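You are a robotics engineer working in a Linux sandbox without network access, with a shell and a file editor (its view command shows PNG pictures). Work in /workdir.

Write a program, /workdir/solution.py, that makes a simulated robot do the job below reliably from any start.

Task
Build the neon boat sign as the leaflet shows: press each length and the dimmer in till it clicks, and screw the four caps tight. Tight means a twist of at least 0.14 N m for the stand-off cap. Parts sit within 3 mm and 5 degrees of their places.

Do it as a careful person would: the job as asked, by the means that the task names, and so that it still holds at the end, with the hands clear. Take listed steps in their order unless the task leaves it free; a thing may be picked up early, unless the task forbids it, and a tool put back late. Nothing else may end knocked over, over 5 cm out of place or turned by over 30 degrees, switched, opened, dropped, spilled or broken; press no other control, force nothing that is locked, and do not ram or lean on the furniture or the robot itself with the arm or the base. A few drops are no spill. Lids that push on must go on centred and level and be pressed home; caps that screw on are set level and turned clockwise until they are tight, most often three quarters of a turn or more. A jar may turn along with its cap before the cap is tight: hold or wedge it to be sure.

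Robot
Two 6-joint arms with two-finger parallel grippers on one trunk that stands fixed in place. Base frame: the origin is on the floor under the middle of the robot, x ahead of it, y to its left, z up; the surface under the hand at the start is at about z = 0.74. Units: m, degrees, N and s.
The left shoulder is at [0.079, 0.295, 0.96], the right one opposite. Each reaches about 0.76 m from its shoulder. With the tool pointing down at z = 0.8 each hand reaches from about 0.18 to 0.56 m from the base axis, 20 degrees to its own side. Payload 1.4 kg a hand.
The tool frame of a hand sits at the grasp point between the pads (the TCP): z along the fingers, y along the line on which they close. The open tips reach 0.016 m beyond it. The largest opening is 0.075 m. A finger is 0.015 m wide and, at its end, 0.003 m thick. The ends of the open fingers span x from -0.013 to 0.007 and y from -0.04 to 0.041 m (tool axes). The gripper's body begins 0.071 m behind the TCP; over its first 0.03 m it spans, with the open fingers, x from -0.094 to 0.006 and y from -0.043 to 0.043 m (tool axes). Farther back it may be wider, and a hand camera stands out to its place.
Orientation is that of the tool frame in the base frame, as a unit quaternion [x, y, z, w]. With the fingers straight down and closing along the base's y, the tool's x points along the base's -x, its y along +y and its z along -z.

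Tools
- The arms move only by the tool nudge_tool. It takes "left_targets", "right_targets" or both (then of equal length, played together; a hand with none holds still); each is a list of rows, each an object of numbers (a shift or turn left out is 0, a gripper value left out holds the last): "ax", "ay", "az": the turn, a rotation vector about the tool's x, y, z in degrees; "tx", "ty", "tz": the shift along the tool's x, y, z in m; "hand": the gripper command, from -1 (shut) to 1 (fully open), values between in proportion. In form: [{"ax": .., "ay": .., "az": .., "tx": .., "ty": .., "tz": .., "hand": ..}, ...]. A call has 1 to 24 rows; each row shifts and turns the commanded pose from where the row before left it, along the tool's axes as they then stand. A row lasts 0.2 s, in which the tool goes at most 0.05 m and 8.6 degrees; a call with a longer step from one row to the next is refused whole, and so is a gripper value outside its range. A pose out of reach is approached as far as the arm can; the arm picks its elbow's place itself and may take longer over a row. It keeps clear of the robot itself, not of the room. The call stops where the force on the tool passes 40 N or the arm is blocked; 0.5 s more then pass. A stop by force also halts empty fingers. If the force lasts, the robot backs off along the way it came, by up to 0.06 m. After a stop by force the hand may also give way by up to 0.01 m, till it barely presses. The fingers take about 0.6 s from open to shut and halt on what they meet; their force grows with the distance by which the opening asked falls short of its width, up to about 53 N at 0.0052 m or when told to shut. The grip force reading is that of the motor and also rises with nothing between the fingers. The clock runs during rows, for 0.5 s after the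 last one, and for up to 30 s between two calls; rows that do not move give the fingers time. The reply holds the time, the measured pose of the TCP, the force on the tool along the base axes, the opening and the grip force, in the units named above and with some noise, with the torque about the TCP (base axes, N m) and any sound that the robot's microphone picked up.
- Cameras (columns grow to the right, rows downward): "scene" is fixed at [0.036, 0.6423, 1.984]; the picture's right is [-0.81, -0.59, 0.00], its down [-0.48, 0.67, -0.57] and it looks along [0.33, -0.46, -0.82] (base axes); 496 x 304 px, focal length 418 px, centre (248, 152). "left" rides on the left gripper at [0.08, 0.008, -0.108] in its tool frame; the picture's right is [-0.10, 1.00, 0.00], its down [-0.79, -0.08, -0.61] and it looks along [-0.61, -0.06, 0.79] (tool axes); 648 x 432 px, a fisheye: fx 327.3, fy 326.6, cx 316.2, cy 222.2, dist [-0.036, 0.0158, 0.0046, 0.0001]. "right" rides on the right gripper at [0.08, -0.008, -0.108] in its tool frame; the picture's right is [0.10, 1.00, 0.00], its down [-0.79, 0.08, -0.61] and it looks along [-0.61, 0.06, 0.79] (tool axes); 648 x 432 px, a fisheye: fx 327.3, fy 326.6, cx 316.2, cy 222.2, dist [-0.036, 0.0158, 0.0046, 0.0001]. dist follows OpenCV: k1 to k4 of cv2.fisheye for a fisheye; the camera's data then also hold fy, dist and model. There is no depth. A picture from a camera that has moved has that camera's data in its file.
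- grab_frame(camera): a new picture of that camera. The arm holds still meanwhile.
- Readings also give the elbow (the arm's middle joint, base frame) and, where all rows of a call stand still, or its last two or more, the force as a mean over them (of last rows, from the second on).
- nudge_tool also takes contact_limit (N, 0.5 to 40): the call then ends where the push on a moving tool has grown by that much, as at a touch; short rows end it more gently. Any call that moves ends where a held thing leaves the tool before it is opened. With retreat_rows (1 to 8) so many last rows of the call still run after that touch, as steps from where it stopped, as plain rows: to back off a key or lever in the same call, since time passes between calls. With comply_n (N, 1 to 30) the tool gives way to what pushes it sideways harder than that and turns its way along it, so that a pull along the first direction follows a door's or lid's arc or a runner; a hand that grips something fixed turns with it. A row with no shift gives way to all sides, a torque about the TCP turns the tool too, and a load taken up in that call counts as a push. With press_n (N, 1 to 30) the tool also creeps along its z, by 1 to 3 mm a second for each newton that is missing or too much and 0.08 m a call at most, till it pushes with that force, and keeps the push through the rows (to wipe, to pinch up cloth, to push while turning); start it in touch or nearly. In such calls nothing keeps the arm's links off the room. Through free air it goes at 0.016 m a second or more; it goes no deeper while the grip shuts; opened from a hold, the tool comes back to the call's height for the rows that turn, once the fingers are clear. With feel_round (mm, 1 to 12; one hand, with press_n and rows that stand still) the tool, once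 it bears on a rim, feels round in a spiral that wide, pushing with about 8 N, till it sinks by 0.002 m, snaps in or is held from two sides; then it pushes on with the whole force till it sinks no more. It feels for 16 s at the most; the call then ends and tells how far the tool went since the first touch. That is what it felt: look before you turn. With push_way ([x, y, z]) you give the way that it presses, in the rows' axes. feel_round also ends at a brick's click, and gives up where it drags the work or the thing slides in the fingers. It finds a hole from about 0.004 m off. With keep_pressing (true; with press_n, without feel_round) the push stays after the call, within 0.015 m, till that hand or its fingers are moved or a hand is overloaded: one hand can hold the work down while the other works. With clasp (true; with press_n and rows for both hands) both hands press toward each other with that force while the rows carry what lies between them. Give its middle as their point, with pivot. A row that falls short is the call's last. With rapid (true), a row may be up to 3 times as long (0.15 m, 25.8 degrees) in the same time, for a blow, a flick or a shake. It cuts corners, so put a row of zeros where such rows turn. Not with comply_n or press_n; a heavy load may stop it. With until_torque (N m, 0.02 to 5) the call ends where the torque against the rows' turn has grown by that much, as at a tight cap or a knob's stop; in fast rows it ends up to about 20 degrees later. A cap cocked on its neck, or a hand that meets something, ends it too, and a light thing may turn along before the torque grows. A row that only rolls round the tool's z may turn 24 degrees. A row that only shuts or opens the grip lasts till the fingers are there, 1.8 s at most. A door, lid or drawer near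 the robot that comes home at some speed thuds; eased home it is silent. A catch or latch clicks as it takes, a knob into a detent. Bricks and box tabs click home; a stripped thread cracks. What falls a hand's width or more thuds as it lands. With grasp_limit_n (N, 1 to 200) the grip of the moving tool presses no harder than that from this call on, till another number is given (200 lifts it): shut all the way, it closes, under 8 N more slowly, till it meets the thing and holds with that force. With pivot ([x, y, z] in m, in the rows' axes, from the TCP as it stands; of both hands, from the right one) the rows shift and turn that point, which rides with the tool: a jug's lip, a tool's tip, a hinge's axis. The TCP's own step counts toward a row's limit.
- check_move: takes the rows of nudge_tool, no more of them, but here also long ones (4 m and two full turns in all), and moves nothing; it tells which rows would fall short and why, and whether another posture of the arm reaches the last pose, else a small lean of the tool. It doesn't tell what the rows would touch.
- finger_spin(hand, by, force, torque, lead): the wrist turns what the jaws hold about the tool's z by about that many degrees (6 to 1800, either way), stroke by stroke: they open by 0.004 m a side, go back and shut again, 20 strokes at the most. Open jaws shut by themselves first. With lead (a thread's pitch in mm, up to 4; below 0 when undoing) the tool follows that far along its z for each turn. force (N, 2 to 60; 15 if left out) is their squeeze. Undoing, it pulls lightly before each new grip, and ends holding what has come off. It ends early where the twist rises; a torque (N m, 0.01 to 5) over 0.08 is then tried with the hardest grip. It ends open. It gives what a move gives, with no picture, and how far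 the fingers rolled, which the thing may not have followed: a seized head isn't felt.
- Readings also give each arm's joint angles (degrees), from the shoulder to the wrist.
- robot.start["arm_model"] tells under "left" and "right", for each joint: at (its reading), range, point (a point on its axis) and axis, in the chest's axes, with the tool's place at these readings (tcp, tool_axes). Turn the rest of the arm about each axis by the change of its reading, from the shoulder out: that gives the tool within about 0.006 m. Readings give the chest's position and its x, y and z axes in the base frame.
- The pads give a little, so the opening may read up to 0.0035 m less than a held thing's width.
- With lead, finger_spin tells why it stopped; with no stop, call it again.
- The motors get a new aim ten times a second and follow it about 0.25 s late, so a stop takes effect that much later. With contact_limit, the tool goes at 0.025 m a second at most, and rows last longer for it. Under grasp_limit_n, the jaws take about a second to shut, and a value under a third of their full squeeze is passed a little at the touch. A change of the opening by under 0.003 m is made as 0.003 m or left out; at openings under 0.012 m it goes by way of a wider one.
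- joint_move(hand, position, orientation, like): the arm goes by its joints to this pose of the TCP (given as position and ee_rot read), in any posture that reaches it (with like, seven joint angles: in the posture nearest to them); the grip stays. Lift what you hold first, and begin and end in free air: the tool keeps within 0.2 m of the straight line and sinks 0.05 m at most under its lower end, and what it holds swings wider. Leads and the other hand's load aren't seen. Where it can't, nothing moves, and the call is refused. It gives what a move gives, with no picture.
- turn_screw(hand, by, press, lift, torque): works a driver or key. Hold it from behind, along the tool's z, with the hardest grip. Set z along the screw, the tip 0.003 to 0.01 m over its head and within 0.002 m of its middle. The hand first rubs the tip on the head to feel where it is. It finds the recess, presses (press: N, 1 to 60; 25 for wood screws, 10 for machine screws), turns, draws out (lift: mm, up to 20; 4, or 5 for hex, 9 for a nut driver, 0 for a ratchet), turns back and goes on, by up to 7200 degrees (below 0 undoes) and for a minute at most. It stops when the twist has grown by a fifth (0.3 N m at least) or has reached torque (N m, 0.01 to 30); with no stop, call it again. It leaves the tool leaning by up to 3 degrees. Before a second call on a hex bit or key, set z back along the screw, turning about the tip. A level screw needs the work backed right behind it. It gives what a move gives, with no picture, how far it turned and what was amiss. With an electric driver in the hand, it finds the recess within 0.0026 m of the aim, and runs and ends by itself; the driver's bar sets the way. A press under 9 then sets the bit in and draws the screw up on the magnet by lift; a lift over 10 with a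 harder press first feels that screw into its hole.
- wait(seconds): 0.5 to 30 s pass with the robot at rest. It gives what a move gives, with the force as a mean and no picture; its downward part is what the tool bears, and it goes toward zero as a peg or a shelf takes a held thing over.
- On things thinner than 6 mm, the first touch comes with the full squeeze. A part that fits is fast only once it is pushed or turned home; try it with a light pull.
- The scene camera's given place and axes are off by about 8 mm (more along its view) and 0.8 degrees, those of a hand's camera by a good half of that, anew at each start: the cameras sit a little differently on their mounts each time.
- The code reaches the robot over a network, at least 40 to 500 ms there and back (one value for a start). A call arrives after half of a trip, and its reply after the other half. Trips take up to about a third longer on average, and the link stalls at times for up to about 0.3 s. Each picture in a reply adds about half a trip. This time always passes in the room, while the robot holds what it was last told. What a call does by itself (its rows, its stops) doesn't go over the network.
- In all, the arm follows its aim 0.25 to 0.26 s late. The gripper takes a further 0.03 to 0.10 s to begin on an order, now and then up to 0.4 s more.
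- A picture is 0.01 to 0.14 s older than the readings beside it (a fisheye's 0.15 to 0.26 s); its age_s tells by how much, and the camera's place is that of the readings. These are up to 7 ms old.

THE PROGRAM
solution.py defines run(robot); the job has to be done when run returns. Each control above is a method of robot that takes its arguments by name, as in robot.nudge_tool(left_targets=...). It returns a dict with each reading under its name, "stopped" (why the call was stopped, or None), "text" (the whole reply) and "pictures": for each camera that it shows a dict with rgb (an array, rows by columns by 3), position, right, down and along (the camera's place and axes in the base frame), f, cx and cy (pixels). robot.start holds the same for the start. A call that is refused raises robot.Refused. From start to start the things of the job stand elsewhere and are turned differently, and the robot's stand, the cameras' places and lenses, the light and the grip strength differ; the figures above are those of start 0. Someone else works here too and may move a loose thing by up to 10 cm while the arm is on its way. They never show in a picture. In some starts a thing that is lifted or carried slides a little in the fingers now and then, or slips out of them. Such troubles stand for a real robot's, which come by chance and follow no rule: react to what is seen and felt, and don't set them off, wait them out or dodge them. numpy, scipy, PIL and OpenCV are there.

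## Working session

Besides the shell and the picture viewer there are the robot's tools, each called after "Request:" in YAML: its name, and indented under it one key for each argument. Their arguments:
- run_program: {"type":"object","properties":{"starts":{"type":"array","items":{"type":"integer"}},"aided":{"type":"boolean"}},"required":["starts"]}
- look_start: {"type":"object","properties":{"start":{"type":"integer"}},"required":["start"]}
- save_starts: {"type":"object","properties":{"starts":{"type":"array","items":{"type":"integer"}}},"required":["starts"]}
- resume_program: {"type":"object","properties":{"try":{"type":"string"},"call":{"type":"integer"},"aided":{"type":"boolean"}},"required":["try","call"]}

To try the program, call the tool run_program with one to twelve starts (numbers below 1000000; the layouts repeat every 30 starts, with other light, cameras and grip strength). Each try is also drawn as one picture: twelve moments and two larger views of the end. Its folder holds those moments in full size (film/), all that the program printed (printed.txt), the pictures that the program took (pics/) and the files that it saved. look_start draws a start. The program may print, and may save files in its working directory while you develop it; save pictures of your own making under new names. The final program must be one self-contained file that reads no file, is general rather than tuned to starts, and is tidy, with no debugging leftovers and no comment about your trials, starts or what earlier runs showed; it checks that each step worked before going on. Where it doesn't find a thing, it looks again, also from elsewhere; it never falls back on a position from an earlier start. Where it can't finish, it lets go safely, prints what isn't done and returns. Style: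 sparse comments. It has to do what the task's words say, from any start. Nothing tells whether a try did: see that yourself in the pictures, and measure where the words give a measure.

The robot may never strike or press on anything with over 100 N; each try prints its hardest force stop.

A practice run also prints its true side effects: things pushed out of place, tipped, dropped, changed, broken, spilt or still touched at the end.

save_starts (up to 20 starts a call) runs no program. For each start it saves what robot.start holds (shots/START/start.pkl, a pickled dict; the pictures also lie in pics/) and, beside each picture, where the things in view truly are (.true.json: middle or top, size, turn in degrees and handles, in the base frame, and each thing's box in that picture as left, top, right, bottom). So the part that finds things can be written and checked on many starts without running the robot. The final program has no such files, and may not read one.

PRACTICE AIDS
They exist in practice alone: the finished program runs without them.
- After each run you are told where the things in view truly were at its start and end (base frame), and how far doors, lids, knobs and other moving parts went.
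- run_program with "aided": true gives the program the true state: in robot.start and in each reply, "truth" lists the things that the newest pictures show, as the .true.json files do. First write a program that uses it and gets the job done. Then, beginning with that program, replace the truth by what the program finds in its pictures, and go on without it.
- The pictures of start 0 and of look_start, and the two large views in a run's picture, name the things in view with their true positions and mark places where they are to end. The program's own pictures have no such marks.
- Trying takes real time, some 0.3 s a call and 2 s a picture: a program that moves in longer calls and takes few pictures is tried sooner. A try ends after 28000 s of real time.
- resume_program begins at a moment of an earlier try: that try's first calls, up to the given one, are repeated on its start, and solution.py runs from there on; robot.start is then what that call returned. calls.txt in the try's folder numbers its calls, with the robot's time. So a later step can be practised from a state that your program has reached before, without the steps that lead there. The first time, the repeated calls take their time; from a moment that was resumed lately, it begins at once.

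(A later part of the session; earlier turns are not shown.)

```bash
cd /workdir; cat src/60_plan.py
```

```text
# ---------------------------------------------------------------- planning grasps

PITCHES = (-30, -15, 0, 12, 24, 33, 41, 47, 52)
ROLLS, SKEWS = (0, -7, 7, -13, 13, -20, 20), (0, -16, 16, -30, 30, -40, 40, -49, 49, -57, 57)  # for parts that lie awkwardly
PAD = np.array([(x, 0, z) for x, z in grid(np.arange(-20, 6.5, 0.5), np.arange(0, 16.1, 0.5)) if x > -4.5 - 0.9 * (16 - z)]) * MM
GAP = 0.0045  # between an open finger and the part
HOVER = 0.04
SHORT = 0.045  # lengths up to this may be seated by their ends
EASY_ROLL = 3.2  # the cost up to which a length is rolled where it lies
BY_ENDS = 0.5
RAKING = 6  # what a rake costs at least
SPREAD = np.linspace(0.013, 0.063, 6)  # openings by which one finger draws a length from its side onto its foot


def grip_sites(shape, askew):
    """Where a part can be gripped: points, the headings of the pads there, the spans between them, and the room to an end."""
    if len(shape.line) == 1:
        return np.zeros((15, 3)), np.arange(0, 180, 12), np.full(15, shape.width), np.ones(15)
    line = resample(shape.line, 0.002)
    picks = np.unique(np.linspace(2, len(line) - 3, min(len(line) - 4, 19 if askew else 25)).round().astype(int))
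    headings = np.degrees(np.arctan2(*tangents(line)[picks, 1::-1].T))
    sites = line[picks], headings, np.full(len(picks), shape.width), 0.002 * np.minimum(picks, len(line) - 1 - picks)
    if 0 < shape.length < (0.055 if askew else SHORT):
        ends = np.outer((0, -1, 1), (0, 0.3 * shape.width - 0.0002, 0)), [90] * 3, [shape.length] * 3, [1] * 3
        return [np.concatenate([across, lengthwise[:1 + 2 * askew]]) for across, lengthwise in zip(sites, ends)]
    return sites


def lowest_pad(pitch):
    """How far ahead of the tool's origin the lower part of a pad lies, and how far below it the pad ends."""
    pad = PAD @ (turn(1, -pitch) @ DOWN).T
    return pad[pad[:, 2] < pad[:, 2].min() + 0.0065, 0].mean(), -pad[:, 2].min()


class Grasps:
    """Tool poses in a part's frame, before and after the fingers have squared it up, with openings and costs."""

    def __init__(self, shape, askew=False):
        rolls, skews = (ROLLS, SKEWS if len(shape.line) > 1 else (0,)) if askew else ((0,), (0,))
        pitches = PITCHES + (28, 37, 44, 50, 54) * askew
        tips = (0.0025, 0.0058) if shape.radius < 0.04 else (0.0025,)
        sites = grip_sites(shape, askew)
        site, about, pitch, roll, skew, tip = grid(range(len(sites[0])), (0, 180), pitches, rolls, skews, tips).T
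        sites, headings, span, room = (a[site.astype(int)] for a in sites)
        by_ends = span > shape.width
        roll, skew = roll * np.sqrt(0.012 / span), np.where(by_ends, 0.3 * skew, skew)
        slant, sine, cosine = np.sin(np.radians(abs(roll))), np.sin(np.radians(abs(skew))), np.cos(np.radians(skew))
        across = (span + np.where(pitch > 30, 0.018, 0.011) * sine) / cosine
        opening = np.round(across + 2 * GAP, 3)
        high = tip > 0.0055
        tip = np.maximum(tip + 0.002 * by_ends, 0.0012 + (GAP + 0.0027) * slant)
        bite = shape.height - tip - across * slant  # of the upper finger
        ahead, below = np.array([*map(lowest_pad, pitches)])[(pitch[:, None] == pitches).argmax(1)].T
        rise = (tip + across / 2 * slant - 0.007) / np.cos(np.radians(roll)) + below
        centre = pose(turn(2, headings), sites + 0.007 * UP)
        hand = pose(turn(2, about)) @ pose(turn(1, -pitch) @ DOWN, np.c_[-ahead, 0 * rise, rise])
        cost = (((pitch - 5) / 38) ** 2 + 2 * (pitch > 50) + high + (skew / np.where(pitch > 30, 12, 14)) ** 2 + (roll / 9) ** 2
                + 3 * (bite < 0.0045) + (norm(sites - shape.centre) / 0.06) ** 2)
        end_on = (by_ends.any() and not askew) * ((pitch - 20).clip(0) / 12) ** 2  # the camera then sees little of it
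        cost += np.where(by_ends, BY_ENDS + 2 * sites.any(1) + (skew / 7) ** 2, grip_flaws(shape, sites) + end_on)
        sound = (bite > (0.0028 if shape.name == 'cap' else 0.004)) & (room > across / 2 * sine + 0.003) & (opening < WIDE_OPEN)
        self.tools, self.squared = (centre @ pose(turn(2, skew) @ turn(0, roll)) @ hand)[sound], (centre @ hand)[sound]
        self.sites, self.opening, self.cost = sites[sound], opening[sound], cost[sound]


def grip_flaws(shape, sites):
    """Costs for gripping in a tight bend or at the very end."""
    if len(shape.line) == 1:
        return 0
    line, (sites, back) = resample(shape.line, 0.002), np.unique(sites, axis=0, return_inverse=True)
    near = norm(sites[:, None] - line) < 0.008
    along = tangents(line)
    bend = np.array([angle_between(along[n][0], along[n][-1]) for n in near])
    return ((bend / 40) ** 2 + 0.25 * (8 - near.sum(1)).clip(0) ** 1.5)[back.ravel()]


grasps_for = functools.lru_cache(4)(Grasps)


@functools.cache
def touches_for(shape):
    """Poses in which one fingertip lies on a length's upper side, near its foot, and leaves it room to roll."""
    about, skew, pitch, roll, along = grid((0, 180), (0, -15, 15, -30, 30), (-15, 0, 12, 24), (0, 8, 16), (-0.3, 0, 0.3)).T
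    rot = turn(2, skew) @ turn(0, -roll) @ turn(2, about) @ turn(1, -pitch) @ DOWN
    points = apply(pose(rot), np.where(about[:, None, None], *(finger(FINGER_POINTS, side, SPREAD[0]) for side in (-1, 1))))
    flat, early, late = (points @ turn(0, -angle)[:, 2] for angle in (0, 20, 60))
    rows, corner = np.arange(len(rot)), early.argmin(1)
    clear = (flat.min(1) > flat[rows, corner] - 0.001) & (late.min(1) > late[rows, corner] - 0.001)
    spots = np.c_[along * shape.line[-1, 0], np.tile((0.0018, 0.012), (len(rot), 1))]
    cost = ((pitch - 5) / 38) ** 2 + (skew / 25) ** 2 + ((roll - 6) / 12) ** 2 + 2 * abs(along)
    return pose(rot, spots - points[rows, corner])[clear], cost[clear]


@functools.cache
def pokes_for(shape, pitches=PITCHES):
    """Poses, openings and costs for pressing a part about its middle: with shut fingertips, or one at each end of a chord."""
    sites = []
    for a, b in itertools.combinations_with_replacement(shape.line[1:-1], 2):
        span, off = norm(b - a), norm((a + b) / 2 - shape.centre)
        if off < 0.025 if span == 0 else off < 0.005 and shape.width + 0.008 < span < WIDE_OPEN + 0.003:
            headings = np.degrees(np.arctan2(*(b - a)[1::-1])) + np.array([90, 270]) if span else np.arange(0, 360, 20)
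            sites += [(*(a + b)[:2] / 2, heading, max(round(span - 0.003, 3), 0), off) for heading in headings]
    (x, y, heading, opening, off), pitch = np.repeat(sites, len(pitches), 0).T, np.tile(pitches, len(sites))
    hands = pose(turn(1, -np.array(pitches)) @ DOWN)
    hands[:, :3, 3] = [-p[p[:, 2] < p[:, 2].min() + 0.0005].mean(0) for p in apply(hands, fingers(0))]
    tools = flat_pose(x, y, shape.height, heading) @ np.tile(hands, (len(sites), 1, 1))
    return tools, opening, (pitch / 30) ** 2 + (off / 0.006) ** 2 + (opening / 0.06) ** 2


def weakness(arm, tools, wanted):
    """A cost for poses in which the arm cannot press hard."""
    cost, slants = np.zeros(wanted.shape), grid(*[(-0.15, 0, 0.15)] * 2, (-1,))
    cost[wanted] = 0.2 * arm.pushes(arm.sagged_joints(tools[wanted]), tools[wanted][:, :3, 3], 30, STEADY_LEAD, slants)[1].min(-1)
    return cost


def strain(arm, tools, lift=HOVER):
    """A cost for joints near their limits and a hand near the body, at the poses or above them; infinite out of reach."""
    cost = 0
    for q in (arm.sagged_joints(tools), arm.sagged_joints(shifted(tools, lift * UP))):
        margin = np.nan_to_num(np.minimum(q - arm.low, arm.high - q), nan=-1)
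        near = np.sum((1 - margin / (12, 12, 28, 12, 12, 12)).clip(0) ** 2, -1)
        room = np.where(margin.min(-1) > 3, 1.0, 0.0)
        close = (room > 0) & (tools[..., 0, 3] < 0.36)
        room[close] = off_body(arm.hand, q[close])
        cost = np.maximum(cost, np.where(room > 0, 4 * near + (q[..., 5] / 130) ** 2 + (4 - room / 0.007).clip(0) ** 2, np.inf))
    return cost


def clearances(relief, arm, tools, openings, wanted):
    """The hand's clearance at the wanted poses, each with its opening."""
    room = np.full(wanted.shape, -1.0)
    openings = np.broadcast_to(openings, wanted.shape)
    for opening in np.unique(openings[wanted]):
        chosen = wanted & (openings == opening)
        room[chosen] = relief.clearance(arm, tools[chosen], opening)
    return room


def rate(relief, arm, tools, openings):
    cost = strain(arm, tools)
    return np.where(clearances(relief, arm, tools, openings, np.isfinite(cost)) > 0.0005, cost, np.inf)


def rate_seats(bench, relief, arm, place, holds):
    """For tool poses in the part's frame: the cost of seating it, the part's pose there, and how far short of home it stays."""
    shape = place.shape
    yaw, lean = grid(shape.turns, (0, -5, 5, -10, 10, -16, 16, -23, 23) if shape.on_side else (0,)).T
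    slope = np.sin(np.radians(lean))
    seats = bench.board @ place.seat @ pose(turn(2, yaw)) @ pose(turn(0, lean), np.c_[0 * slope, 3 * slope, 6 * abs(slope)] * MM)
    tools = seats @ holds[:, None]
    cost = strain(arm, tools) + 0.8 * (lean != 0) + (lean / 6) ** 2
    room = np.minimum(*(clearances(relief, arm, tools, shape.span(holds)[:, None] + gap, np.isfinite(cost)) for gap in (0, 0.006)))
    short = (0.0008 - room).clip(0)
    cost = np.where(short < 0.0075, cost + (short > 0) + (short / 0.004) ** 2 + weakness(arm, tools, short < 0.0075), np.inf)
    best = cost.argmin(1)
    rows = np.arange(len(holds))
    return cost[rows, best], seats[best], short[rows, best]


def lever(shape, sites):
    """A cost for grips far from a part's middle, which tilt it when it is pressed."""
    off = norm(sites - shape.centre)
    return (off ** 2 - off.min() ** 2) / 0.014 ** 2


def repeats(failed, arm, holds):
    """A cost for holds like those that have failed."""
    gaps = [untwist(inv(move.hold) @ holds) / np.repeat((0.02, 0.4), 3) for move in failed if move.arm is arm]
    return sum(1.5 * np.exp(-norm(gap) ** 2) for gap in gaps)


def diverse(cost, grasps, count):
    """Indices of cheap grasps that differ from one another."""
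    chosen, cost = [], cost.copy()
    while len(chosen) < count and np.isfinite(cost.min()):
        chosen.append(cost.argmin())
        alike = np.einsum('ij,nij->n', grasps.tools[chosen[-1], :3, :3], grasps.tools[:, :3, :3]) > 2.9
        cost[alike] += 1.5
        cost[chosen[-1]] = np.inf
    return chosen


def set_down(shape, hold):
    """The tool's pose, from a spot on the table, at which the held part or a finger meets the table."""
    points = np.r_[shape.points, apply(hold, fingers(shape.span(hold) + 0.003))]
    return shifted(hold, -points[:, 2].min() * UP)


def homeward(arm, frame):
    return (arm_root(arm.hand) - frame[:3, 3]) * (1, 1, 0)


class Move:
    """What an arm is to do with a part: 'seat' it, 'roll' it onto its foot, 'carry' it to a spot on the table,
    'rake' it nearer, or press it home, by a 'poke' or a 'regrip'."""

    def __init__(self, kind, cost, arm, thing, hold, squared=None, opening=0, spot=None):
        self.kind, self.cost, self.arm, self.thing = kind, cost, arm, thing
        self.hold, self.squared, self.opening, self.spot = hold, squared, opening, spot
        self.origin = thing and thing.pose[:3, 3]


def cheapest(moves):
    return min((move for move in moves if move and np.isfinite(move.cost)), key=lambda move: move.cost, default=None)


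def plan_press(bench, arms, place, failed):
    """Plans how to press a part that lies loose in its place; each kind of move that has failed counts against it."""
    shape, relief, moves = place.shape, Relief(bench), []
    grasps = grasps_for(shape)
    kinds = {'poke': pokes_for(shape), 'regrip': (grasps.tools, grasps.opening - 0.002, grasps.cost + lever(shape, grasps.sites) + 3)}
    for arm, (kind, (holds, openings, cost)) in itertools.product(arms, kinds.items()):
        tools = bench.board @ place.seat @ holds
        cost = cost + rate(relief, arm, shifted(tools, (kind == 'poke') * MM * UP), openings) + repeats(failed, arm, holds)
        cost += weakness(arm, tools, np.isfinite(cost)) + sum(1.5 + (move.arm is arm) for move in failed if move.kind == kind)
        moves.append(Move(kind, cost.min(), arm, None, holds[cost.argmin()], opening=openings[cost.argmin()]))
    return cheapest(moves)


class Planner:
    """Plans the next move that brings a loose part to its place."""

    def __init__(self, bench, arms, thing, place, failed=()):
        self.bench, self.arms, self.thing, self.place, self.failed = bench, arms, thing, place, failed
        self.relief, self.emptied = Relief(bench), Relief(bench, thing)
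        self.final = grasps_for(place.shape)
        self.seat_costs = {arm: self.final.cost + self.seating(arm) for arm in arms}

    def seating(self, arm):
        cost = rate_seats(self.bench, self.emptied, arm, self.place, self.final.tools)[0]
        return cost + lever(self.place.shape, self.final.sites) + repeats(self.failed, arm, self.final.tools)

    def best(self):
        if self.thing.shape is not self.place.shape:
            roll = self.roll(self.thing.pose)
            if roll and roll.cost < EASY_ROLL + 2 * self.thing.carries:
                return roll
            return cheapest([self.carry(False) or roll, self.rake()])
        direct = None if is_raised(self.thing.pose) else cheapest(map(self.direct, self.arms))
        least = min(cost.min() for cost in self.seat_costs.values())
        if direct and direct.cost < least + 3 + 2 * self.thing.carries:
            return direct
        return cheapest([direct, self.carry(True), self.rake(least + 2.5)]) or self.carry(False)

    def direct(self, arm):
        cost = rate(self.relief, arm, self.thing.pose @ self.final.tools, self.final.opening) + self.seat_costs[arm]
        best = cost.argmin()
        return Move('seat', cost[best], arm, self.thing, self.final.tools[best], self.final.squared[best], self.final.opening[best])

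    def has_room(self, lies, way, length):
        swept = apply(lies, self.thing.shape.line)[:, None] + np.outer(np.arange(0, length, 0.004), way)
        return self.emptied.room_below(self.emptied.fine, swept.reshape(-1, 3)) > -0.002 and self.bench.is_on_table(swept)

    def rake(self, later=0):
        """For a part near the end of an arm's reach: the shut fingers reach over it and draw it in."""
        lies, shape, moves = self.thing.pose, self.thing.shape, []
        arm = min(self.arms, key=lambda arm: norm(homeward(arm, lies)))
        home, sites = homeward(arm, lies), shape.line[len(shape.line) // 2 % 3::3]
        if norm(home) < 0.6 or is_raised(lies):
            return None
        site, beyond, pitch, spin = grid(range(len(sites)), shape.width / 2 + np.array([4, 8, 12, 17, 23]) * MM,
                                         (24, 35, 44, 51, 57), (0, -45, 45, -70, 70, -90, 90)).T
        sites, hands = sites[site.astype(int)], pose(turn(1, -pitch) @ DOWN @ turn(2, spin))
        points = apply(hands, fingers(0))
        hands = shifted(hands, np.c_[beyond, 0 * beyond, 0 * beyond + 0.002] - points[np.arange(len(points)), points[..., 2].argmin(1)])
        for heading in (0, -18, 18, -36, 36):
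            outward = turn(2, np.degrees(np.arctan2(-home[1], -home[0])) + heading)
            length = next((d for d in (0.07, 0.055, 0.04, 0.025) if self.has_room(lies, -outward[:, 0], d + 0.022)), 0)
            if length:
                starts, way = pose(outward, apply(lies, sites)) @ hands, -length * outward[:, 0]
                cost = (strain(arm, starts) + strain(arm, shifted(starts, way))) / 2 + repeats(self.failed, arm, inv(lies) @ starts)
                for part in (0, 0.35, 0.7, 1):
                    cost[clearances(self.emptied, arm, shifted(starts, part * way), 0, np.isfinite(cost)) < 0] = np.inf
                propped = -clearances(self.relief, arm, starts, 0, np.isfinite(cost)).clip(None, 0)  # on the part, short of the table
                cost += (np.where(propped < shape.height - 0.002, (propped / 0.005) ** 2, np.inf) + ((pitch - 30) / 20) ** 2
                         + (spin / 120) ** 2 + beyond / 0.02 + (norm(sites - shape.centre) / 0.03) ** 2
                         + (heading / 30) ** 2 + (0.07 - length) / 0.02 + RAKING + later)
                start = starts[cost.argmin()]
                moves.append(Move('rake', cost.min(), arm, self.thing, inv(lies) @ start, spot=inv(lies) @ shifted(start, way)))
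        return cheapest(moves)

    def roll(self, lies):
        shape = self.thing.shape
        if not self.has_room(lies, lies[:3, 1], 0.026):
            return None
        holds, cost = touches_for(shape)
        tools, moves = shifted(lies @ holds, -0.003 * UP), []
        cost = cost + sum(1.5 for move in self.failed if move.kind == 'roll' and norm(move.origin - lies[:3, 3]) < 0.05)
        for arm in self.arms:
            cramped = (0.27 - norm(tools[:, :2, 3] - arm_root(arm.hand)[:2])).clip(0)  # there the shoulder presses askew
            costs = cost + (cramped / 0.04) ** 2 + strain(arm, tools) + repeats(self.failed, arm, holds)
            for opening in np.arange(SPREAD[0], SPREAD[-1] + 0.006, 0.005):
                costs[clearances(self.emptied, arm, tools, opening, np.isfinite(costs)) < 0] = np.inf
            moves.append(Move('roll', costs.min(), arm, self.thing, holds[costs.argmin()], opening=SPREAD[0]))
        return cheapest(moves)

    def rolls_easily(self, lies):
        roll = self.roll(lies)
        return roll and roll.cost < EASY_ROLL - 1

    def picks(self):
        grasps = grasps_for(self.thing.shape, True)
        return [rate(self.relief, arm, self.thing.pose @ grasps.tools, grasps.opening) + grasps.cost
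                + repeats(self.failed, arm, grasps.tools) for arm in self.arms]

    def carry(self, last):
        """A move on the table: the last one before seating, or else one toward a handier spot."""
        shape, (spots, crowded) = self.thing.shape, self.bench.free_spots(self.thing.shape, self.thing)
        finals = [(arm, i) for arm in self.arms for i in diverse(self.seat_costs[arm], self.final, 4)]
        if not finals or not len(spots):
            return None
        if last:
            after = np.array([self.seat_costs[arm][i] + strain(arm, spots @ self.final.tools[i]) for arm, i in finals])
        else:
            root = arm_root(min(finals, key=lambda f: self.seat_costs[f[0]][f[1]])[0].hand)
            after = (abs(norm(spots[:, :2, 3] - root[:2]) - 0.36)[None] / 0.05) ** 1.5
        chance = self.thing.carries * np.random.default_rng(self.thing.carries).random(len(spots))
        worth = after.min(0) + crowded + 2 * norm(spots[:, :2, 3] - self.thing.pose[:2, 3]) + chance
        order = np.argsort(worth)[:np.isfinite(worth).sum()]
        spots, worth, follow = spots[order], worth[order], after.argmin(0)[order]
        grasps, options = grasps_for(shape, True), []
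        for arm, picks in zip(self.arms, self.picks):
            for index in diverse(picks, grasps, 4):
                hold = set_down(shape, grasps.squared[index])
                cost = picks[index] + worth + strain(arm, spots @ hold)
                options += [(cost[s], arm, index, hold, s) for s in np.argsort(cost)[:150] if np.isfinite(cost[s])]
        for cost, arm, index, hold, s in sorted(options, key=lambda o: o[0]):
            checks = [(arm, hold)] + [(a, self.final.tools[i]) for a, i in finals[follow[s]:follow[s] + last]]
            if (all(self.emptied.clearance(a, shifted(spots[s] @ h, MM * UP), shape.span(h) + 0.01) > 0 for a, h in checks)
                    and (shape is shape.upright or self.rolls_easily(spots[s]))):
                return Move('carry', cost + 2.5, arm, self.thing, grasps.tools[index], grasps.squared[index],
                            grasps.opening[index], spots[s])
        return None


def plan_move(bench, arms, thing, place, failed):
    """The next move for a part, or one that takes a neighbour out of its way if that is a great help."""
    move = Planner(bench, arms, thing, place, failed).best()
    cost = move.cost if move else np.inf
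    neighbours = [t for t in bench.things if t is not thing and t.carries < 3 and apart(t, thing) < 0.07] if cost > 12 else []
    for other in sorted(neighbours, key=lambda other: apart(other, thing)):
        freed = Planner(bench.without(other), arms, thing, place, failed).best()
        if freed and freed.cost + 5 < cost:
            its_place = next(p for p in bench.places if p.shape is other.shape.upright)
            clearing = Planner(bench, arms, other, its_place, failed).carry(False)
            if clearing and clearing.cost < cost:
                return clearing
    return move
```

```bash
cd /workdir; cat src/40_arm.py; grep -E "^(MOVE|TROUBLE|TOP|LOST|END|Trace)|PRESSED|off|touch|LIES" runs/031_start19/log.txt | cut -c1-260 | head -70
```

```text
# ---------------------------------------------------------------- the arms

# Joint offsets (degrees), then shift and turn of the arm's root and of its flange.
ERROR_MEAN = np.r_[np.zeros(8), -0.003, 0, -0.014, np.zeros(7)]
ERROR_SPREAD = np.r_[0.4, 0.6, 0.6, 2.5, 2, 0.7, np.array([9, 4, 3]) * MM, np.radians([0.2, 0.5, 0.5]),
                     np.array([8, 5, 7]) * MM, np.radians([0.7, 0.9, 4.5])]
SAG = np.array([0, 0.045, 0.022, 0.254, 0.607, 0])  # degrees per N m
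BACKLASH = np.array([0.177, 0.097, 0.035, 0.057, 0.108, 0.066])
STIFFNESS = np.radians([80, 80, 80, 10, 10, 10])  # N m per degree
BIAS = np.array([0, -0.22, 0.05, -0.2, 0.04, 0])  # the middle of a joint's friction, degrees
JITTER = np.array([0.06, 0.14, 0.22, 0.13, 0.08, 0.1])  # how exactly a joint stops after a run
STICK = np.array([0.12, 0.17, 0.5, 0.15, 0.16, 0.1])  # and after a small step
LOW, HIGH = np.array([-100, -70, -68, -84, -78, -113]), np.array([100, 108, 74, 84, 78, 113])
ACROSS = 72  # how far an arm may swing in front of the trunk
SUBSETS, SHOULDER = grid(*[(0, 1)] * 6), np.eye(6)[1]
STEADY_LEAD, BRIEF_LEAD = np.repeat((10, 25), 3), np.repeat((19, 27), 3)  # how far a joint's aim may be ahead of it in a push, degrees
UNHURRIED = (5, 7)  # degrees a row, for the shoulder and the elbow
LIGHT_PUSH, BODY_GAP = 7, 0.012
PUSHES = grid(*[np.linspace(-0.35, 0.35, 15)] * 2, (-1,))
TOLERANCE = np.array([0.0005, 0.0005, 0.0012])
LOOSE = np.diag(1 / np.r_[0.001, 0.001, 0.001, np.radians([2.5, 2.5, 2])])


def sag(hand, q):
    torque = weight_torque(hand, q)
    return SAG * torque + np.array([0, 0, 0, 0.16, 0, 0]) * np.tanh(torque / 0.1)


def true_tool(hand, errors, sagged):
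    root = pose(None, arm_root(hand))
    return root @ twist(errors[6:12]) @ inv(root) @ forward(hand, sagged + errors[:6]) @ twist(errors[12:])


class Arm:
    """One arm: knows its true pose from its calibration, and steers its joints through their friction."""

    def __init__(self, robot, hand, sounds):
        self.robot, self.hand, self.sounds = robot, hand, sounds
        self.errors, self.mount, self.gain = ERROR_MEAN.copy(), MOUNT[hand], np.ones(3)
        self.aim, self.adrift = read_joints(hand, robot.start), True
        self.low, self.high, self.trails = LOW.copy(), HIGH.copy(), np.zeros((2, 6, 3)).tolist()
        (self.low if hand == 'left' else self.high)[0] = -SIDE[hand] * ACROSS
        self.read(robot.start)

    def band(self, q):
        """How far a joint's reading trails its aim."""
        load = abs(weight_torque(self.hand, q))
        return np.array([0.35, 0.06, 1.1, 1.12, 1.03, 0.8]) + load * (0, 0.15, 0, 0, 0, 0)

    def hear(self, reply):
        self.sounds.extend((sound, self.tool[:3, 3]) for sound in re.findall(r'\b(snap|pop)\b', reply['text']))

    def read(self, reply):
        reading = read_joints(self.hand, reply)
        self.q = reading - BACKLASH * np.clip(1.3 * (self.aim - reading) / self.band(reading), -1, 1)
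        self.width, self.force = reply[self.hand + '_width'], np.array(reply[self.hand + '_ft_force'])
        self.reply = reply

    def tool_at(self, q):
        return true_tool(self.hand, self.errors, q + sag(self.hand, q))

    @property
    def tool(self):
        return self.tool_at(self.q)

    def sagged_joints(self, tools):
        root = pose(None, arm_root(self.hand))
        nominal = (root @ inv(twist(self.errors[6:12])) @ inv(root)) @ tools @ inv(twist(self.errors[12:]))
        return inverse(self.hand, nominal) - self.errors[:6]

    def joints(self, tools):
        """Joint angles for true tool poses; NaN for those out of reach."""
        sagged = self.sagged_joints(tools)
        q = sagged - sag(self.hand, sagged - sag(self.hand, sagged))
        q[~np.all((q > self.low) & (q < self.high), -1)] = np.nan
        return q

    def near(self, tool, offset):
        """The shifted pose, leaned so that the sticky elbow need not turn on the way between the two."""
        q = self.sagged_joints(tool)
        leans = Rotation.from_rotvec(np.outer(np.linspace(-0.06, 0.06, 41), turn(2, np.nan_to_num(q[0]))[:, 1]))
        tools = pose(leans.as_matrix() @ tool[:3, :3], tool[:3, 3] + offset)
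        bend = abs(self.joints(tools)[:, 2] - self.joints(tool)[2])
        return shifted(tool, offset) if np.isnan(bend).all() else tools[np.nanargmin(bend)]

    def send(self, aims, opening=None, opening_row=0, **options):
        """Plays joint aims as rows. A call that is cut short raises Trouble."""
        if self.adrift:
            self.jump(self.aim)
        rows, last = [], self.aim
        for aim in aims:
            for count in range(int((abs(aim - last)[1:3] / UNHURRIED).max()) + 1, 200):
                poses = forward(self.hand, np.linspace(last, aim, count + 1))
                steps = untwist(inv(poses[:-1]) @ poses[1:])
                if norm(steps[:, :3]).max() < 0.048 and norm(steps[:, 3:]).max() < np.radians(8.4):
                    break
            rows += [dict(zip(('tx', 'ty', 'tz', 'ax', 'ay', 'az'), map(float, (*s[:3], *np.degrees(s[3:]))))) for s in steps]
            last = aim
        for row, width in zip(rows[opening_row:], () if opening is None else np.atleast_1d(opening)):
            row['hand'] = float(np.clip(2 * width / WIDE_OPEN - 1, -1, 1))
        self.aim = last
        for first in range(0, len(rows), 24):
            try:
                reply = self.robot.nudge_tool(**{self.hand + '_targets': rows[first:first + 24]}, **options)
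            except self.robot.Refused as refusal:
                reply = dict(self.reply, stopped=str(refusal), text='')
            self.hear(reply)
            if reply['stopped'] or 'out of reach' in reply['text']:
                self.aim, self.adrift = read_joints(self.hand, reply), True
                self.read(reply)
                raise Trouble(reply['stopped'] or 'a pose is out of reach')
        self.read(reply)

    def jump(self, q):
        """Moves by an absolute command, which also makes the aim known again."""
        tool, side = forward(self.hand, q), SIDE[self.hand]
        like = [-side * q[0], q[1], 0, q[2] + 90, q[3], side * q[4] + 90, -side * q[5]]
        self.adrift = False
        try:
            reply = self.robot.joint_move(hand=self.hand, position=tool[:3, 3].tolist(), like=[float(a) for a in like],
                                          orientation=Rotation.from_matrix(tool[:3, :3]).as_quat().tolist())
        except self.robot.Refused:
            return
        self.aim = q
        self.hear(reply)
        self.read(reply)

    def lead(self, q, way):
        """The aim, less the angle, at which joints that turn this way come to rest."""
        back, forth = np.array([[np.median(seen[-25:]) for seen in side] for side in self.trails])
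        return BIAS + way * (self.band(q) + BACKLASH) + (1 - way) / 2 * back + (1 + way) / 2 * forth

    def learn_friction(self, step):
        trail = self.aim - self.q - BIAS - np.sign(step) * (self.band(self.q) + BACKLASH)
        for j in np.flatnonzero((abs(step) > 1.2) & (abs(trail) < 0.8)):
            self.trails[int(step[j] > 0)][j].append(trail[j])

    def glide(self, path, opening=None, **options):
        """Follows joint poses, each joint led by its friction, and slows down at the end."""
        if not len(path) or np.isnan(path).any():
            raise Trouble('a pose is out of reach')
        aims, last, lead = [], self.q, self.aim - self.q
        for q in path:
            lead = np.where(abs(q - last) > 0.3, self.lead(q, np.sign(q - last)), lead)
            aims.append(q + lead)
            last, step = q, q - last
        longest = max(abs(step).max(), 0.1)
        ending = [aims[-1] - step * rest / longest for rest in (5, 2, 0.6, 0, 0) if rest < longest]
        self.send(aims[:-1] + ending, opening, **options)
        if abs(self.q - last).max() > 1.5:
            log('  UNSETTLED',self.q-last) #dbg
            self.send([self.aim] * 3)
        self.learn_friction(step)
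        self.adrift = abs(self.q - last).max() > 2.5
        if self.adrift: log('  ADRIFT',self.q-last) #dbg

    def miss(self, tool, q=None):
        now = self.tool_at(self.q if q is None else q)
        return np.r_[tool[:3, 3] - now[:3, 3], Rotation.from_matrix(tool[:3, :3] @ now[:3, :3].T).as_rotvec()]

    def step_to(self, tool, weights):
        """A joint move to a nearby pose, leaving still those joints whose jitter would do more harm than good."""
        def solve(parts, miss):
            return np.linalg.solve(np.swapaxes(parts, -1, -2) @ parts + np.eye(6) * 0.01, (miss @ parts)[..., None])[..., 0]

        jac, miss = weights @ np.radians(jacobian(self.hand, self.q)), weights @ self.miss(tool)
        steps = solve(jac * SUBSETS[:, None], miss)
        jitter = np.where(abs(steps) > 1.2, JITTER, STICK) * SUBSETS * norm(jac.T)
        best = (norm(steps @ jac.T - miss) ** 2 + norm(jitter) ** 2).argmin()
        step = steps[best] + solve(jac * SUBSETS[best], weights @ self.miss(tool, self.q + steps[best]))
        return step * SUBSETS[best]

    def creep(self, step):
        """A short, slow move: takes up the slack in the joints that have to turn, then turns them together."""
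        if not np.all((self.q + step > self.low - 2) & (self.q + step < self.high + 2)):
            raise Trouble('a pose is out of reach')
        way, middle = np.sign(step), self.lead(self.q, 0)
        start = self.q + np.where(way == 0, middle + 0.85 * (self.aim - self.q - middle), self.lead(self.q, way))
        start = np.where((way * (self.aim - start) > 0) & (abs(step) < 0.5), self.aim, start)
        aims = np.linspace(start, start + step, int(abs(step).max() / 1.2) + 2)
        self.send([*aims[int(abs(start - self.aim).max() < 0.6):], aims[-1]])
        self.learn_friction(step)

    def ease(self, tool, weights=LOOSE):
        self.creep(self.step_to(tool, weights))

    def settle(self, tool, weights=LOOSE, within=1.8, tries=4):
        """Creeps up on a nearby pose, till the weighted miss is small enough."""
        for _ in range(tries):
            if abs(weights @ self.miss(tool)).max() < within or not self.step_to(tool, weights).any():
                break
            self.ease(tool, weights)

    def nod(self, q, depth):
        """The turn of the shoulder alone that lowers the tool so far: the one move that keeps to its line."""
        return SHOULDER * np.degrees(depth / -jacobian(self.hand, q)[2, 1])

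    def raised(self, tool, height):
        q = self.joints(tool)
        if np.isnan(q).any():
            raise Trouble('a pose is out of reach')
        return self.tool_at(q - self.nod(q, height))

    def sink_to(self, tool, beyond):
        self.creep(self.nod(self.q, beyond - self.miss(tool)[2]))

    def aiming_weights(self, points):
        """Weighs a miss by what it does to these points, and hardly at all along the way that the shoulder lowers them."""
        levers = np.asarray(points) - self.tool[:3, 3]
        shifts = [np.c_[np.eye(3), np.cross(np.eye(3), lever).T] / TOLERANCE[:, None] for lever in levers]
        weights = np.concatenate(shifts + [np.eye(6)[3:] / np.radians(2)])
        way = unit(weights @ jacobian(self.hand, self.q)[:, 1])
        return weights - 0.7 * np.outer(way, way @ weights)

    def pushes(self, q, point, force, most, slants=PUSHES):
        """The joints' leads for pushes of various slants, and costs for slant, for a strained wrist and for force not to be had."""
        leads, q = force * slants @ jacobian(self.hand, q, point)[..., :3, :] / STIFFNESS, q[..., None, :]
        free = np.minimum(np.where(leads > 0, self.high - q, q - self.low) + 4, most)
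        share = (free / abs(leads).clip(1e-9)).min(-1).clip(0, 1)
        room, left = off_body(self.hand, q), off_body(self.hand, q + leads * share[..., None])
        share *= np.where(left < np.minimum(room, BODY_GAP), (room - BODY_GAP).clip(0) / (room - left).clip(1e-9), 1)
        leads *= share[..., None]
        return leads, ((1 - share) * force / 3) ** 2 + (norm(slants[:, :2]) / 0.15) ** 2 + (abs(leads[..., 3:]).max(-1) / 12) ** 2

    def steady_force(self, point):
        """The hardest push that the shoulder can keep up."""
        return STEADY_LEAD[1] * STIFFNESS[1] / abs(jacobian(self.hand, self.q, point)[2, 1])

    def push(self, point, force):
        """Bears down on what the hand touches, briefly if it cannot keep that up, and eases off to a light push."""
        brief = force > self.steady_force(point)
        leads, cost = self.pushes(self.q, point, force, BRIEF_LEAD if brief else STEADY_LEAD)
        lead = leads[cost.argmin()]
        ramp = np.linspace(self.aim, self.q + lead, 2 if brief else int(abs(lead).sum() / 7) + 3)[1:]
        q0=self.q #dbg
        self.send([*ramp, *[ramp[-1]] * (1 if brief else 3), self.q + lead * LIGHT_PUSH / force])
        log('    push %.0f cost %.1f slant'%(force,cost.min()),PUSHES[cost.argmin(),:2],'F',self.force,'lead',lead,'moved',(self.tool-self.tool_at(q0))[:3,3]*1000,'w %.1f'%(self.width*1000),[s for s,_ in self.sounds]) #dbg

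    def grip(self, opening, **options):
        """Moves the fingers; before they open, it takes the strain off the joints."""
        try:
            self.send([self.q + self.lead(self.q, 0)] * 2 if opening else [self.aim], opening, -1, **options)
        except Trouble:
            self.send([self.aim], opening, **options)

    def look(self):
        reply = self.robot.grab_frame(camera=self.hand)
        self.hear(reply)
        shot = reply['pictures'][self.hand]
        self.gain = table_gain(shot['rgb'], self.gain)
        picture = Picture(shot, self.gain, self.mount, self.width)
        picture.q, picture.hand = self.q, self.hand
        picture.place(self.tool)
        return picture


class Calibration:
    """Finds the arms' errors and the board's place from pictures of the board."""

    def __init__(self, arms):
        self.arms, self.views, self.board = arms, [], flat_pose(0.45, 0, BOARD_Z, 90)

    def add(self, picture, fit):
        if not self.views:
            self.board = flat_pose(*fit.pose[:2, 3], BOARD_Z, yaw_of(fit.pose))
        floor = np.diag(np.r_[[0.0003] * 3, np.radians([0.07] * 3)] ** 2)
        weight = np.linalg.cholesky(np.linalg.inv(np.linalg.inv(fit.information + np.eye(6) * 10) + floor)).T
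        self.views.append([picture.hand, picture.q + sag(picture.hand, picture.q), inv(fit.pose) @ picture.camera, weight])
        self.solve(3 if len(self.views) < 20 else 1)

    def move_board(self, seen):
        board = flat_pose(*seen[:2, 3], BOARD_Z, yaw_of(seen))
        for view in self.views:
            view[2] = inv(board) @ self.board @ view[2]
        self.board = board

    def solve(self, rounds):
        groups = {hand: [np.array(c) for c in zip(*(v[1:] for v in self.views if v[0] == hand))] for hand in self.arms}

        def misses(hand, errors, board):
            q, cameras, weights = groups[hand]
            seen = cameras @ inv(self.arms[hand].mount)
            modelled = inv(flat_pose(*board[:2], BOARD_Z, board[2])) @ true_tool(hand, errors, q)
            spin = Rotation.from_matrix(modelled[:, :3, :3] @ np.swapaxes(seen[:, :3, :3], 1, 2)).as_rotvec()
            return (weights @ np.c_[modelled[:, :3, 3] - seen[:, :3, 3], spin][..., None])[..., 0]

        spread = np.r_[ERROR_SPREAD, ERROR_SPREAD, 0.1, 0.1, 20]
        for _ in range(rounds):
            x = np.concatenate([arm.errors for arm in self.arms.values()] + [self.board[:2, 3], [yaw_of(self.board)]])
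            normal, gradient = np.eye(39), (x - np.r_[ERROR_MEAN, ERROR_MEAN, x[36:]]) / spread
            for number, hand in enumerate(self.arms):
                if not groups[hand]:
                    continue
                own = np.r_[18 * number:18 * number + 18, 36:39]
                values = np.array([misses(hand, v[:18], v[18:]) for v in x[own] + np.r_[[np.zeros(21)], np.diag(spread[own]) * 1e-4]])
                trust = np.repeat(1 / (1 + norm(values[0]) ** 2 / 100), 6)
                jac = (values[1:] - values[0]).reshape(21, -1) / 1e-4
                normal[np.ix_(own, own)] += (jac * trust) @ jac.T
                gradient[own] += (jac * trust) @ values[0].ravel()
            x -= np.linalg.solve(normal, gradient) * spread
            for number, arm in enumerate(self.arms.values()):
                arm.errors = x[18 * number:18 * number + 18]
            self.board = flat_pose(*x[36:38], BOARD_Z, x[38])
MOVE horizon right cost 9.4 rake [ 0.05 -0.04] from [ 0.73 -0.48  0.74] to [ 0.11 -0.02] hold [ 7.79 15.31 15.74] tilt 51 t 247.2 call 118
MOVE horizon right cost 9.3 rake [ 0.04 -0.05] from [ 0.73 -0.48  0.74] to [ 0.11 -0.02] hold [ 0.56 11.65 17.07] tilt 51 t 273.6 call 129
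MOVE horizon right cost 8.8 rake [-0.05  0.04] from [ 0.72 -0.47  0.74] to [ 0.11 -0.02] hold [ -4.62 -14.56  17.07] tilt 51 t 300.7 call 141
TROUBLE the horizon does not lie where it was seen 
MOVE horizon right cost 8.8 rake [-0.03  0.05] from [ 0.72 -0.47  0.74] to [ 0.11 -0.02] hold [ 11.63 -11.46  17.07] tilt 51 t 317.2 call 151
MOVE horizon right cost 7.4 carry [ 0.3  -0.02] from [ 0.69 -0.46  0.74] to [ 0.11 -0.02] hold [-19.6    1.22  18.11] tilt 50 t 344.2 call 164
MOVE horizon left cost 0.1 roll None from [ 0.29 -0.02  0.74] to [ 0.11 -0.02] hold [-6.4  -2.41 28.75] tilt 8 t 374.2 call 182
  touch miss [-2.68 -0.57  1.31] F [-3.1  2.6  8.3]
MOVE horizon right cost 0.6 seat None from [ 0.28 -0.03  0.74] to [ 0.11 -0.02] hold [ 3.45  0.   18.5 ] tilt 0 t 398.4 call 196
  off [ 0.25  0.25  0.25  0.25 -0.8  -0.88 -0.82 -0.86  3.59  3.63  3.6   3.62] F [-3.2 -0.8  2.4] [([0.466, -0.269, 0.78], -88.0, 0)]
  PRESSED horizon True short 0.0
MOVE mast right cost 0.6 seat None from [0.4  0.14 0.74] to [-0.06  0.05] hold [-4.08  0.   19.56] tilt 24 t 431.6 call 216
  off [0.25 0.47 0.28 0.41 0.16 0.11 0.16 0.13 2.1  5.86 2.66 4.8 ] F [-3.3 -1.8  2.9] [([0.53, -0.099, 0.78], -88.0, 1)]
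  PRESSED mast True short 0.0
MOVE pennant left cost 0.1 roll None from [0.41 0.33 0.74] to [-0.03  0.11] hold [-6.4  -2.41 28.75] tilt 8 t 471.6 call 242
  touch miss [ 3.08  1.42 -0.99] F [-5.8 -0.6 10.9]
TROUBLE the pennant rests on another side than expected 
MOVE pennant left cost 2.3 roll None from [0.41 0.33 0.74] to [-0.03  0.11] hold [ 0.66 -2.24 29.96] tilt 25 t 494.1 call 258
  touch miss [ 0.89 -2.76 -1.3 ] F [-7.  -1.6 11.5]
MOVE pennant left cost 6.6 carry [0.39 0.17] from [0.4  0.31 0.74] to [-0.03  0.11] hold [ 8.08 -0.   19.56] tilt 24 t 520.3 call 278
MOVE pennant right cost 3.3 seat None from [0.39 0.17 0.74] to [-0.03  0.11] hold [ 0.    4.08 24.86] tilt 24 t 546.4 call 297
  off [ 0.42  0.44  0.43 -2.03 -1.94 -1.99  3.94  5.11  4.52] F [-7.3 -2.2  2.4] [([0.592, -0.132, 0.784], 91.0, 2)]
  PRESSED pennant False short 0.0
  off [ 0.76  0.78  0.77 -2.09 -2.03 -2.06  3.9   5.05  4.47] F [-1.  -0.9  7.9] [([0.592, -0.132, 0.784], 92.0, 2)]
  LIES 102 pennant 28 0.85 [ 2.13  1.87  2.   -1.21 -2.73 -1.97  2.03  6.03  4.03] [([0.598, -0.131, 0.777], 90.0, 60)]
TOP pennant right poke 0.0 [ 2.33 -0.57 32.22] cost 1.1 tilt 24 t 596.5 call 330
  touch [ 0.14 -0.18 -1.71] F [-5.  -0.9  3.2]
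  PRESSED pennant False
TROUBLE the pennant does not click 
  LIES 104 pennant 28 0.85 [ 2.09  1.92  2.   -1.42 -2.55 -1.99  1.91  5.14  3.53] [([0.598, -0.131, 0.776], 91.0, 63)]
TOP pennant right poke 0.0 [ 1.89 -0.65 32.22] cost 3.7 tilt 24 t 619.1 call 343
  touch [ 0.89 -3.62 -1.39] F [-4.7 -1.2  1.8]
  PRESSED pennant False
TROUBLE the pennant does not click 
  LIES 106 pennant 25 0.76 [ 2.25  2.11  2.18 -1.68 -2.35 -2.02  2.15  5.26  3.71] [([0.597, -0.131, 0.776], 92.0, 66)]
TOP pennant right poke 0.0 [-1.49 -0.42 32.22] cost 6.9 tilt 24 t 644.6 call 357
  touch [-0.22  1.02 -4.05] F [-5.6 -1.4  2.4]
  PRESSED pennant False
TROUBLE the pennant does not click 
END 661.2 [('mast', 'seated'), ('pennant', 'loose'), ('horizon', 'seated')]
```

```bash
cd /workdir; for s in 4 7 26; do echo == $s; awk '/^MOVE mast/{p=1} /^MOVE (penn|hori|short|long|gull|dimm|cap|jib|main|sun|hull|deck|wave)/{p=0} p' runs/031_start$s/log.txt | grep -E "^(MOVE|TROUBLE|TOP|LOST|END|Trace)|PRESSED|off|touch|LIES|push" | cut -c1-200 | sed 's/  */ /g'; done
```

```text
== 4
MOVE mast left cost 1.2 seat None from [0.39 0.24 0.74] to [-0.06 0.05] hold [ 4.08 -0. 19.56] tilt 24 t 86.7 call 52
 off [ 1.3 1.21 1.29 1.24 1.99 2.06 2. 2.04 12.36 7.82 11.68 9.1 ] F [-0.3 -0.2 2.7] [([0.553, 0.011, 0.786], 88.0, 2)]
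 off [ 1.64 2.26 1.73 2.09 -2.3 -2.28 -2.3 -2.29 9.76 7.29 9.39 7.99] F [ 0.2 -0.4 3.3] [([0.548, 0.011, 0.784], 88.0, 1)]
 off [-0.21 -0.79 -0.3 -0.63 -1.53 -1.49 -1.53 -1.5 10.08 6.81 9.58 7.73] F [ 0. -0.4 1.9] [([0.549, 0.013, 0.784], 87.0, 2)]
 off [1.82 0.94 1.69 1.19 3.24 3.26 3.25 3.26 7.73 5.51 7.39 6.13] F [ 4.3 -2.4 5. ] [([0.554, 0.011, 0.782], 87.0, 2)]
 push 23 cost 0.3 slant [0.05 0. ] F [-9.2 6. 1.5] lead [ 0.24 8.76 4.69 4.62 -1.42 -0.32] moved [-0.33 1.65 -2.97] w 11.1 []
 push 26 cost 0.3 slant [0.05 0. ] F [-1.8 2.1 6.9] lead [ 0.27 9.77 5.25 5.36 -1.47 -0.28] moved [-0.33 -1.45 0.04] w 11.1 []
 push 25 cost 0.3 slant [0.05 0. ] F [-11.2 7.1 4.3] lead [ 0.25 9.32 4.98 4.68 -1.48 -0.4 ] moved [-0.54 -0.42 -0.15] w 11.1 []
 PRESSED mast False short 0.0
 off [ 1.91 -0.08 1.61 0.48 3.32 3.48 3.34 3.43 7.44 1.06 6.48 2.86] F [-11.2 7.1 4.3] [([0.554, 0.011, 0.78], 87.0, 4)]
 off [ 0.56 0.29 0.52 0.36 -0.2 -0.18 -0.19 -0.18 7.66 5.28 7.31 5.95] F [-4.1 2.1 2. ] [([0.549, 0.012, 0.782], 88.0, 3)]
 push 23 cost 0.3 slant [0.05 0. ] F [-8.3 6.7 2.9] lead [ 0.24 8.75 4.73 5.06 -1.44 -0.24] moved [-0.87 -0.6 -5.16] w 11.1 []
 push 26 cost 0.3 slant [0.05 0. ] F [ 8.2 -4.9 9.5] lead [ 0.27 9.77 5.27 5.67 -1.84 -0.33] moved [ 0.81 0.27 -0.46] w 11.1 []
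 PRESSED mast False short 0.0
 off [-0.39 -0.16 -0.35 -0.23 -1.8 -1.8 -1.8 -1.8 1.1 2.23 1.27 1.91] F [ 8.2 -4.9 9.5] [([0.549, 0.012, 0.777], 88.0, 2)]
 LIES 40 mast 71 0.97 [-0.98 -0.98 -0.98 -0.98 0.54 1. 0.61 0.87 2.78 2.8 2.78 2.8 ] [([0.549, 0.013, 0.777], 88.0, 0)]
TOP mast left poke 0.0 [-2.51 0.42 32.22] cost 1.2 tilt 24 t 196.8 call 124
 touch [-0.15 -1.37 -1.11] F [-4.7 2.4 3.6]
 push 23 cost 0.4 slant [0.05 0. ] F [ 7.1 -5.1 9. ] lead [0.24 8.8 4.91 6.82 1.55 0.34] moved [ 0.49 0.52 -0.95] w 0.0 []
 PRESSED mast True
== 7
MOVE mast left cost 0.1 roll None from [0.54 0.45 0.74] to [-0.06 0.05] hold [-2.93 -2.27 29.72] tilt 14 t 98.7 call 55
 touch miss [-1.23 -0.79 0.31] F [-4.9 -2.7 5.6]
MOVE mast left cost 1.1 seat None from [0.54 0.43 0.74] to [-0.06 0.05] hold [ 5.5 -0. 19.19] tilt 33 t 114.6 call 67
 off [-0.53 -0.72 -0.56 -0.67 -1.22 -1.2 -1.22 -1.21 2.06 4.6 2.44 3.88] F [-2.8 2.2 2.6] [([0.548, 0.011, 0.78], -91.0, 2)]
 push 23 cost 0.7 slant [0.05 0. ] F [-3.9 2.2 5.6] lead [ 0.24 8.92 5.07 9.08 -2.07 0.17] moved [ 0.53 0.78 -3.29] w 10.9 []
 push 25 cost 0.8 slant [ 0.05 -0.05] F [ 0.7 -0.7 9.4] lead [-0.18 9.68 5.39 8.95 -3.36 -0.1 ] moved [ 0.38 -0.13 -0.16] w 10.9 []
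 PRESSED mast False short 0.0
 off [-0.33 -0.06 -0.29 -0.14 -0.77 -0.57 -0.74 -0.62 8.3 0.86 7.18 2.96] F [ 0.7 -0.7 9.4] [([0.548, 0.01, 0.777], -91.0, 2)]
 off [ 3.37 2.13 3.18 2.48 5.23 5.23 5.23 5.23 12.77 11.92 12.64 12.16] F [-11. 7.5 3.5] [([0.555, 0.007, 0.786], -91.0, 2)]
 off [ 0.6 1.23 0.69 1.05 1.54 1.55 1.55 1.55 15.07 13.7 14.86 14.09] F [-1.5 0.7 4.3] [([0.551, 0.009, 0.787], -90.0, 3)]
 off [ 2.11 2.14 2.11 2.13 3.44 3.45 3.44 3.45 13.81 12.03 13.54 12.53] F [-9.4 7.7 3.2] [([0.553, 0.008, 0.786], -90.0, 2)]
 off [ 1.91 1.39 1.83 1.53 -0.75 -0.71 -0.75 -0.72 15.01 11.56 14.5 12.54] F [-5.2 3.4 4.8] [([0.548, 0.008, 0.785], -91.0, 3)]
 off [ 0.82 0.21 0.73 0.38 -0.86 -0.79 -0.85 -0.81 11.07 15.25 11.7 14.07] F [-8.5 4.4 4.3] [([0.549, 0.009, 0.786], -91.0, 4)]
TROUBLE the mast does not go into its place 
MOVE mast left cost 2.6 seat None from [0.54 0.48 0.74] to [-0.06 0.05] hold [ 5.5 -0. 19.19] tilt 33 t 211.4 call 145
 off [0.87 0.43 0.8 0.55 0.67 0.74 0.68 0.72 8.9 4.49 8.24 5.74] F [-0.3 0.3 4.7] [([0.548, 0.01, 0.781], -91.0, 3)]
 push 23 cost 0.7 slant [0.05 0. ] F [-1.1 0.2 7.4] lead [ 0.24 8.92 5.08 9.16 -1.94 0.16] moved [-0.17 1.11 -4.07] w 10.9 []
 push 25 cost 0.8 slant [ 0.05 -0.05] F [ 1.3 -0.5 8.9] lead [-0.19 9.68 5.39 9.02 -3.24 -0.09] moved [ 0.2 -0.11 -0.23] w 10.9 []
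 PRESSED mast False short 0.0
 off [ 0.3 -0.01 0.25 0.08 -0.78 -0.76 -0.78 -0.77 -1. 1.57 -0.61 0.85] F [ 1.3 -0.5 8.9] [([0.548, 0.01, 0.777], -91.0, 2)]
 LIES 53 mast 73 0.97 [ 0.01 -0.02 0.01 -0.01 1.18 0.23 1.04 0.5 3. 0.26 2.59 1.03] [([0.548, 0.01, 0.777], -90.0, 0)]
TOP mast left poke 0.0 [-5.14 1.14 31.9 ] cost 1.9 tilt 33 t 248.1 call 169
 touch [0.18 0.05 0.1 ] F [ 0.6 -0.5 3.6]
 push 23 cost 1.0 slant [ 0.05 -0.05] F [ 2.5 -1.8 9. ] lead [-0.17 8.91 5.14 10.25 -1.43 -0.15] moved [ 0.34 0.9 -1.02] w 0.0 []
 PRESSED mast True
== 26
MOVE mast left cost 0.4 roll None from [0.45 0.21 0.74] to [-0.06 0.05] hold [ 6.4 -2.41 28.75] tilt 8 t 203.2 call 99
 touch miss [ 0.47 0.16 -0.3 ] F [-3.8 1.4 5.6]
MOVE mast left cost 2.4 seat None from [0.47 0.2 0.74] to [-0.06 0.05] hold [-6.57 0. 18.51] tilt 41 t 220.9 call 109
 off [ 0.32 -0.08 0.26 0.03 0.69 0.66 0.69 0.67 4.29 7.03 4.7 6.26] F [-4.4 2.7 3.1] [([0.545, -0.04, 0.782], 90.0, 2)]
 push 23 cost 0.9 slant [ 0.05 -0.05] F [-6.2 6.1 6.2] lead [-0.12 9.17 5.16 9.98 -5.89 -0.26] moved [-0.45 -0.51 -3.15] w 10.9 []
 PRESSED mast False short 0.0
 off [0. 0.06 0.01 0.04 0.82 0.67 0.8 0.71 0.21 6.63 1.17 4.82] F [-6.2 6.1 6.2] [([0.545, -0.04, 0.78], 90.0, 4)]
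 off [0.16 0.41 0.19 0.34 2.74 2.69 2.73 2.71 3.51 6.98 4.03 6. ] F [-2.6 1. 3.7] [([0.548, -0.04, 0.781], 90.0, 3)]
 push 23 cost 0.9 slant [ 0.05 -0.05] F [-1. 1.7 6.8] lead [-0.12 9.19 5.19 10.21 -4.22 0.11] moved [-0.1 0.38 -2.23] w 10.9 []
 push 23 cost 0.9 slant [ 0.05 -0.05] F [ 3.5 -3.1 9.3] lead [-0.11 9.23 5.19 9.91 -3.89 0.14] moved [-0.58 -0.67 -0.12] w 10.9 []
 PRESSED mast False short 0.0
 off [-0.11 1.13 0.07 0.78 4.12 4.06 4.11 4.08 0.99 5.04 1.6 3.9 ] F [ 3.5 -3.1 9.3] [([0.548, -0.04, 0.78], 90.0, 4)]
 LIES 50 mast 74 1.00 [ 4.97 4.71 4.93 4.78 -0.41 -0.12 -0.36 -0.2 -0.39 8.2 0.9 5.77] [([0.548, -0.04, 0.78], 90.0, 3)]
TROUBLE the mast does not lie in its place 
MOVE mast right cost 4.5 carry [ 0.51 -0.5 ] from [ 0.55 -0.04 0.77] to [-0.06 0.05] hold [-4.08 0. 19.56] tilt 24 t 300.1 call 151
MOVE mast right cost 0.7 seat None from [ 0.51 -0.51 0.74] to [-0.06 0.05] hold [-4.08 0. 19.56] tilt 24 t 331.5 call 168
 off [ 1.72 2.39 1.82 2.2 -2.11 -2.12 -2.11 -2.11 6. 7.3 6.2 6.93] F [-4.3 -1.3 3.9] [([0.542, -0.042, 0.782], 90.0, 3)]
 push 23 cost 0.4 slant [0.05 0. ] F [-2.2 -0.6 5.9] lead [-0.21 8.58 4.78 6.31 3.04 0.42] moved [ 1.02 1.15 -6.92] w 10.9 ['snap']
 PRESSED mast True short 0.0
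```

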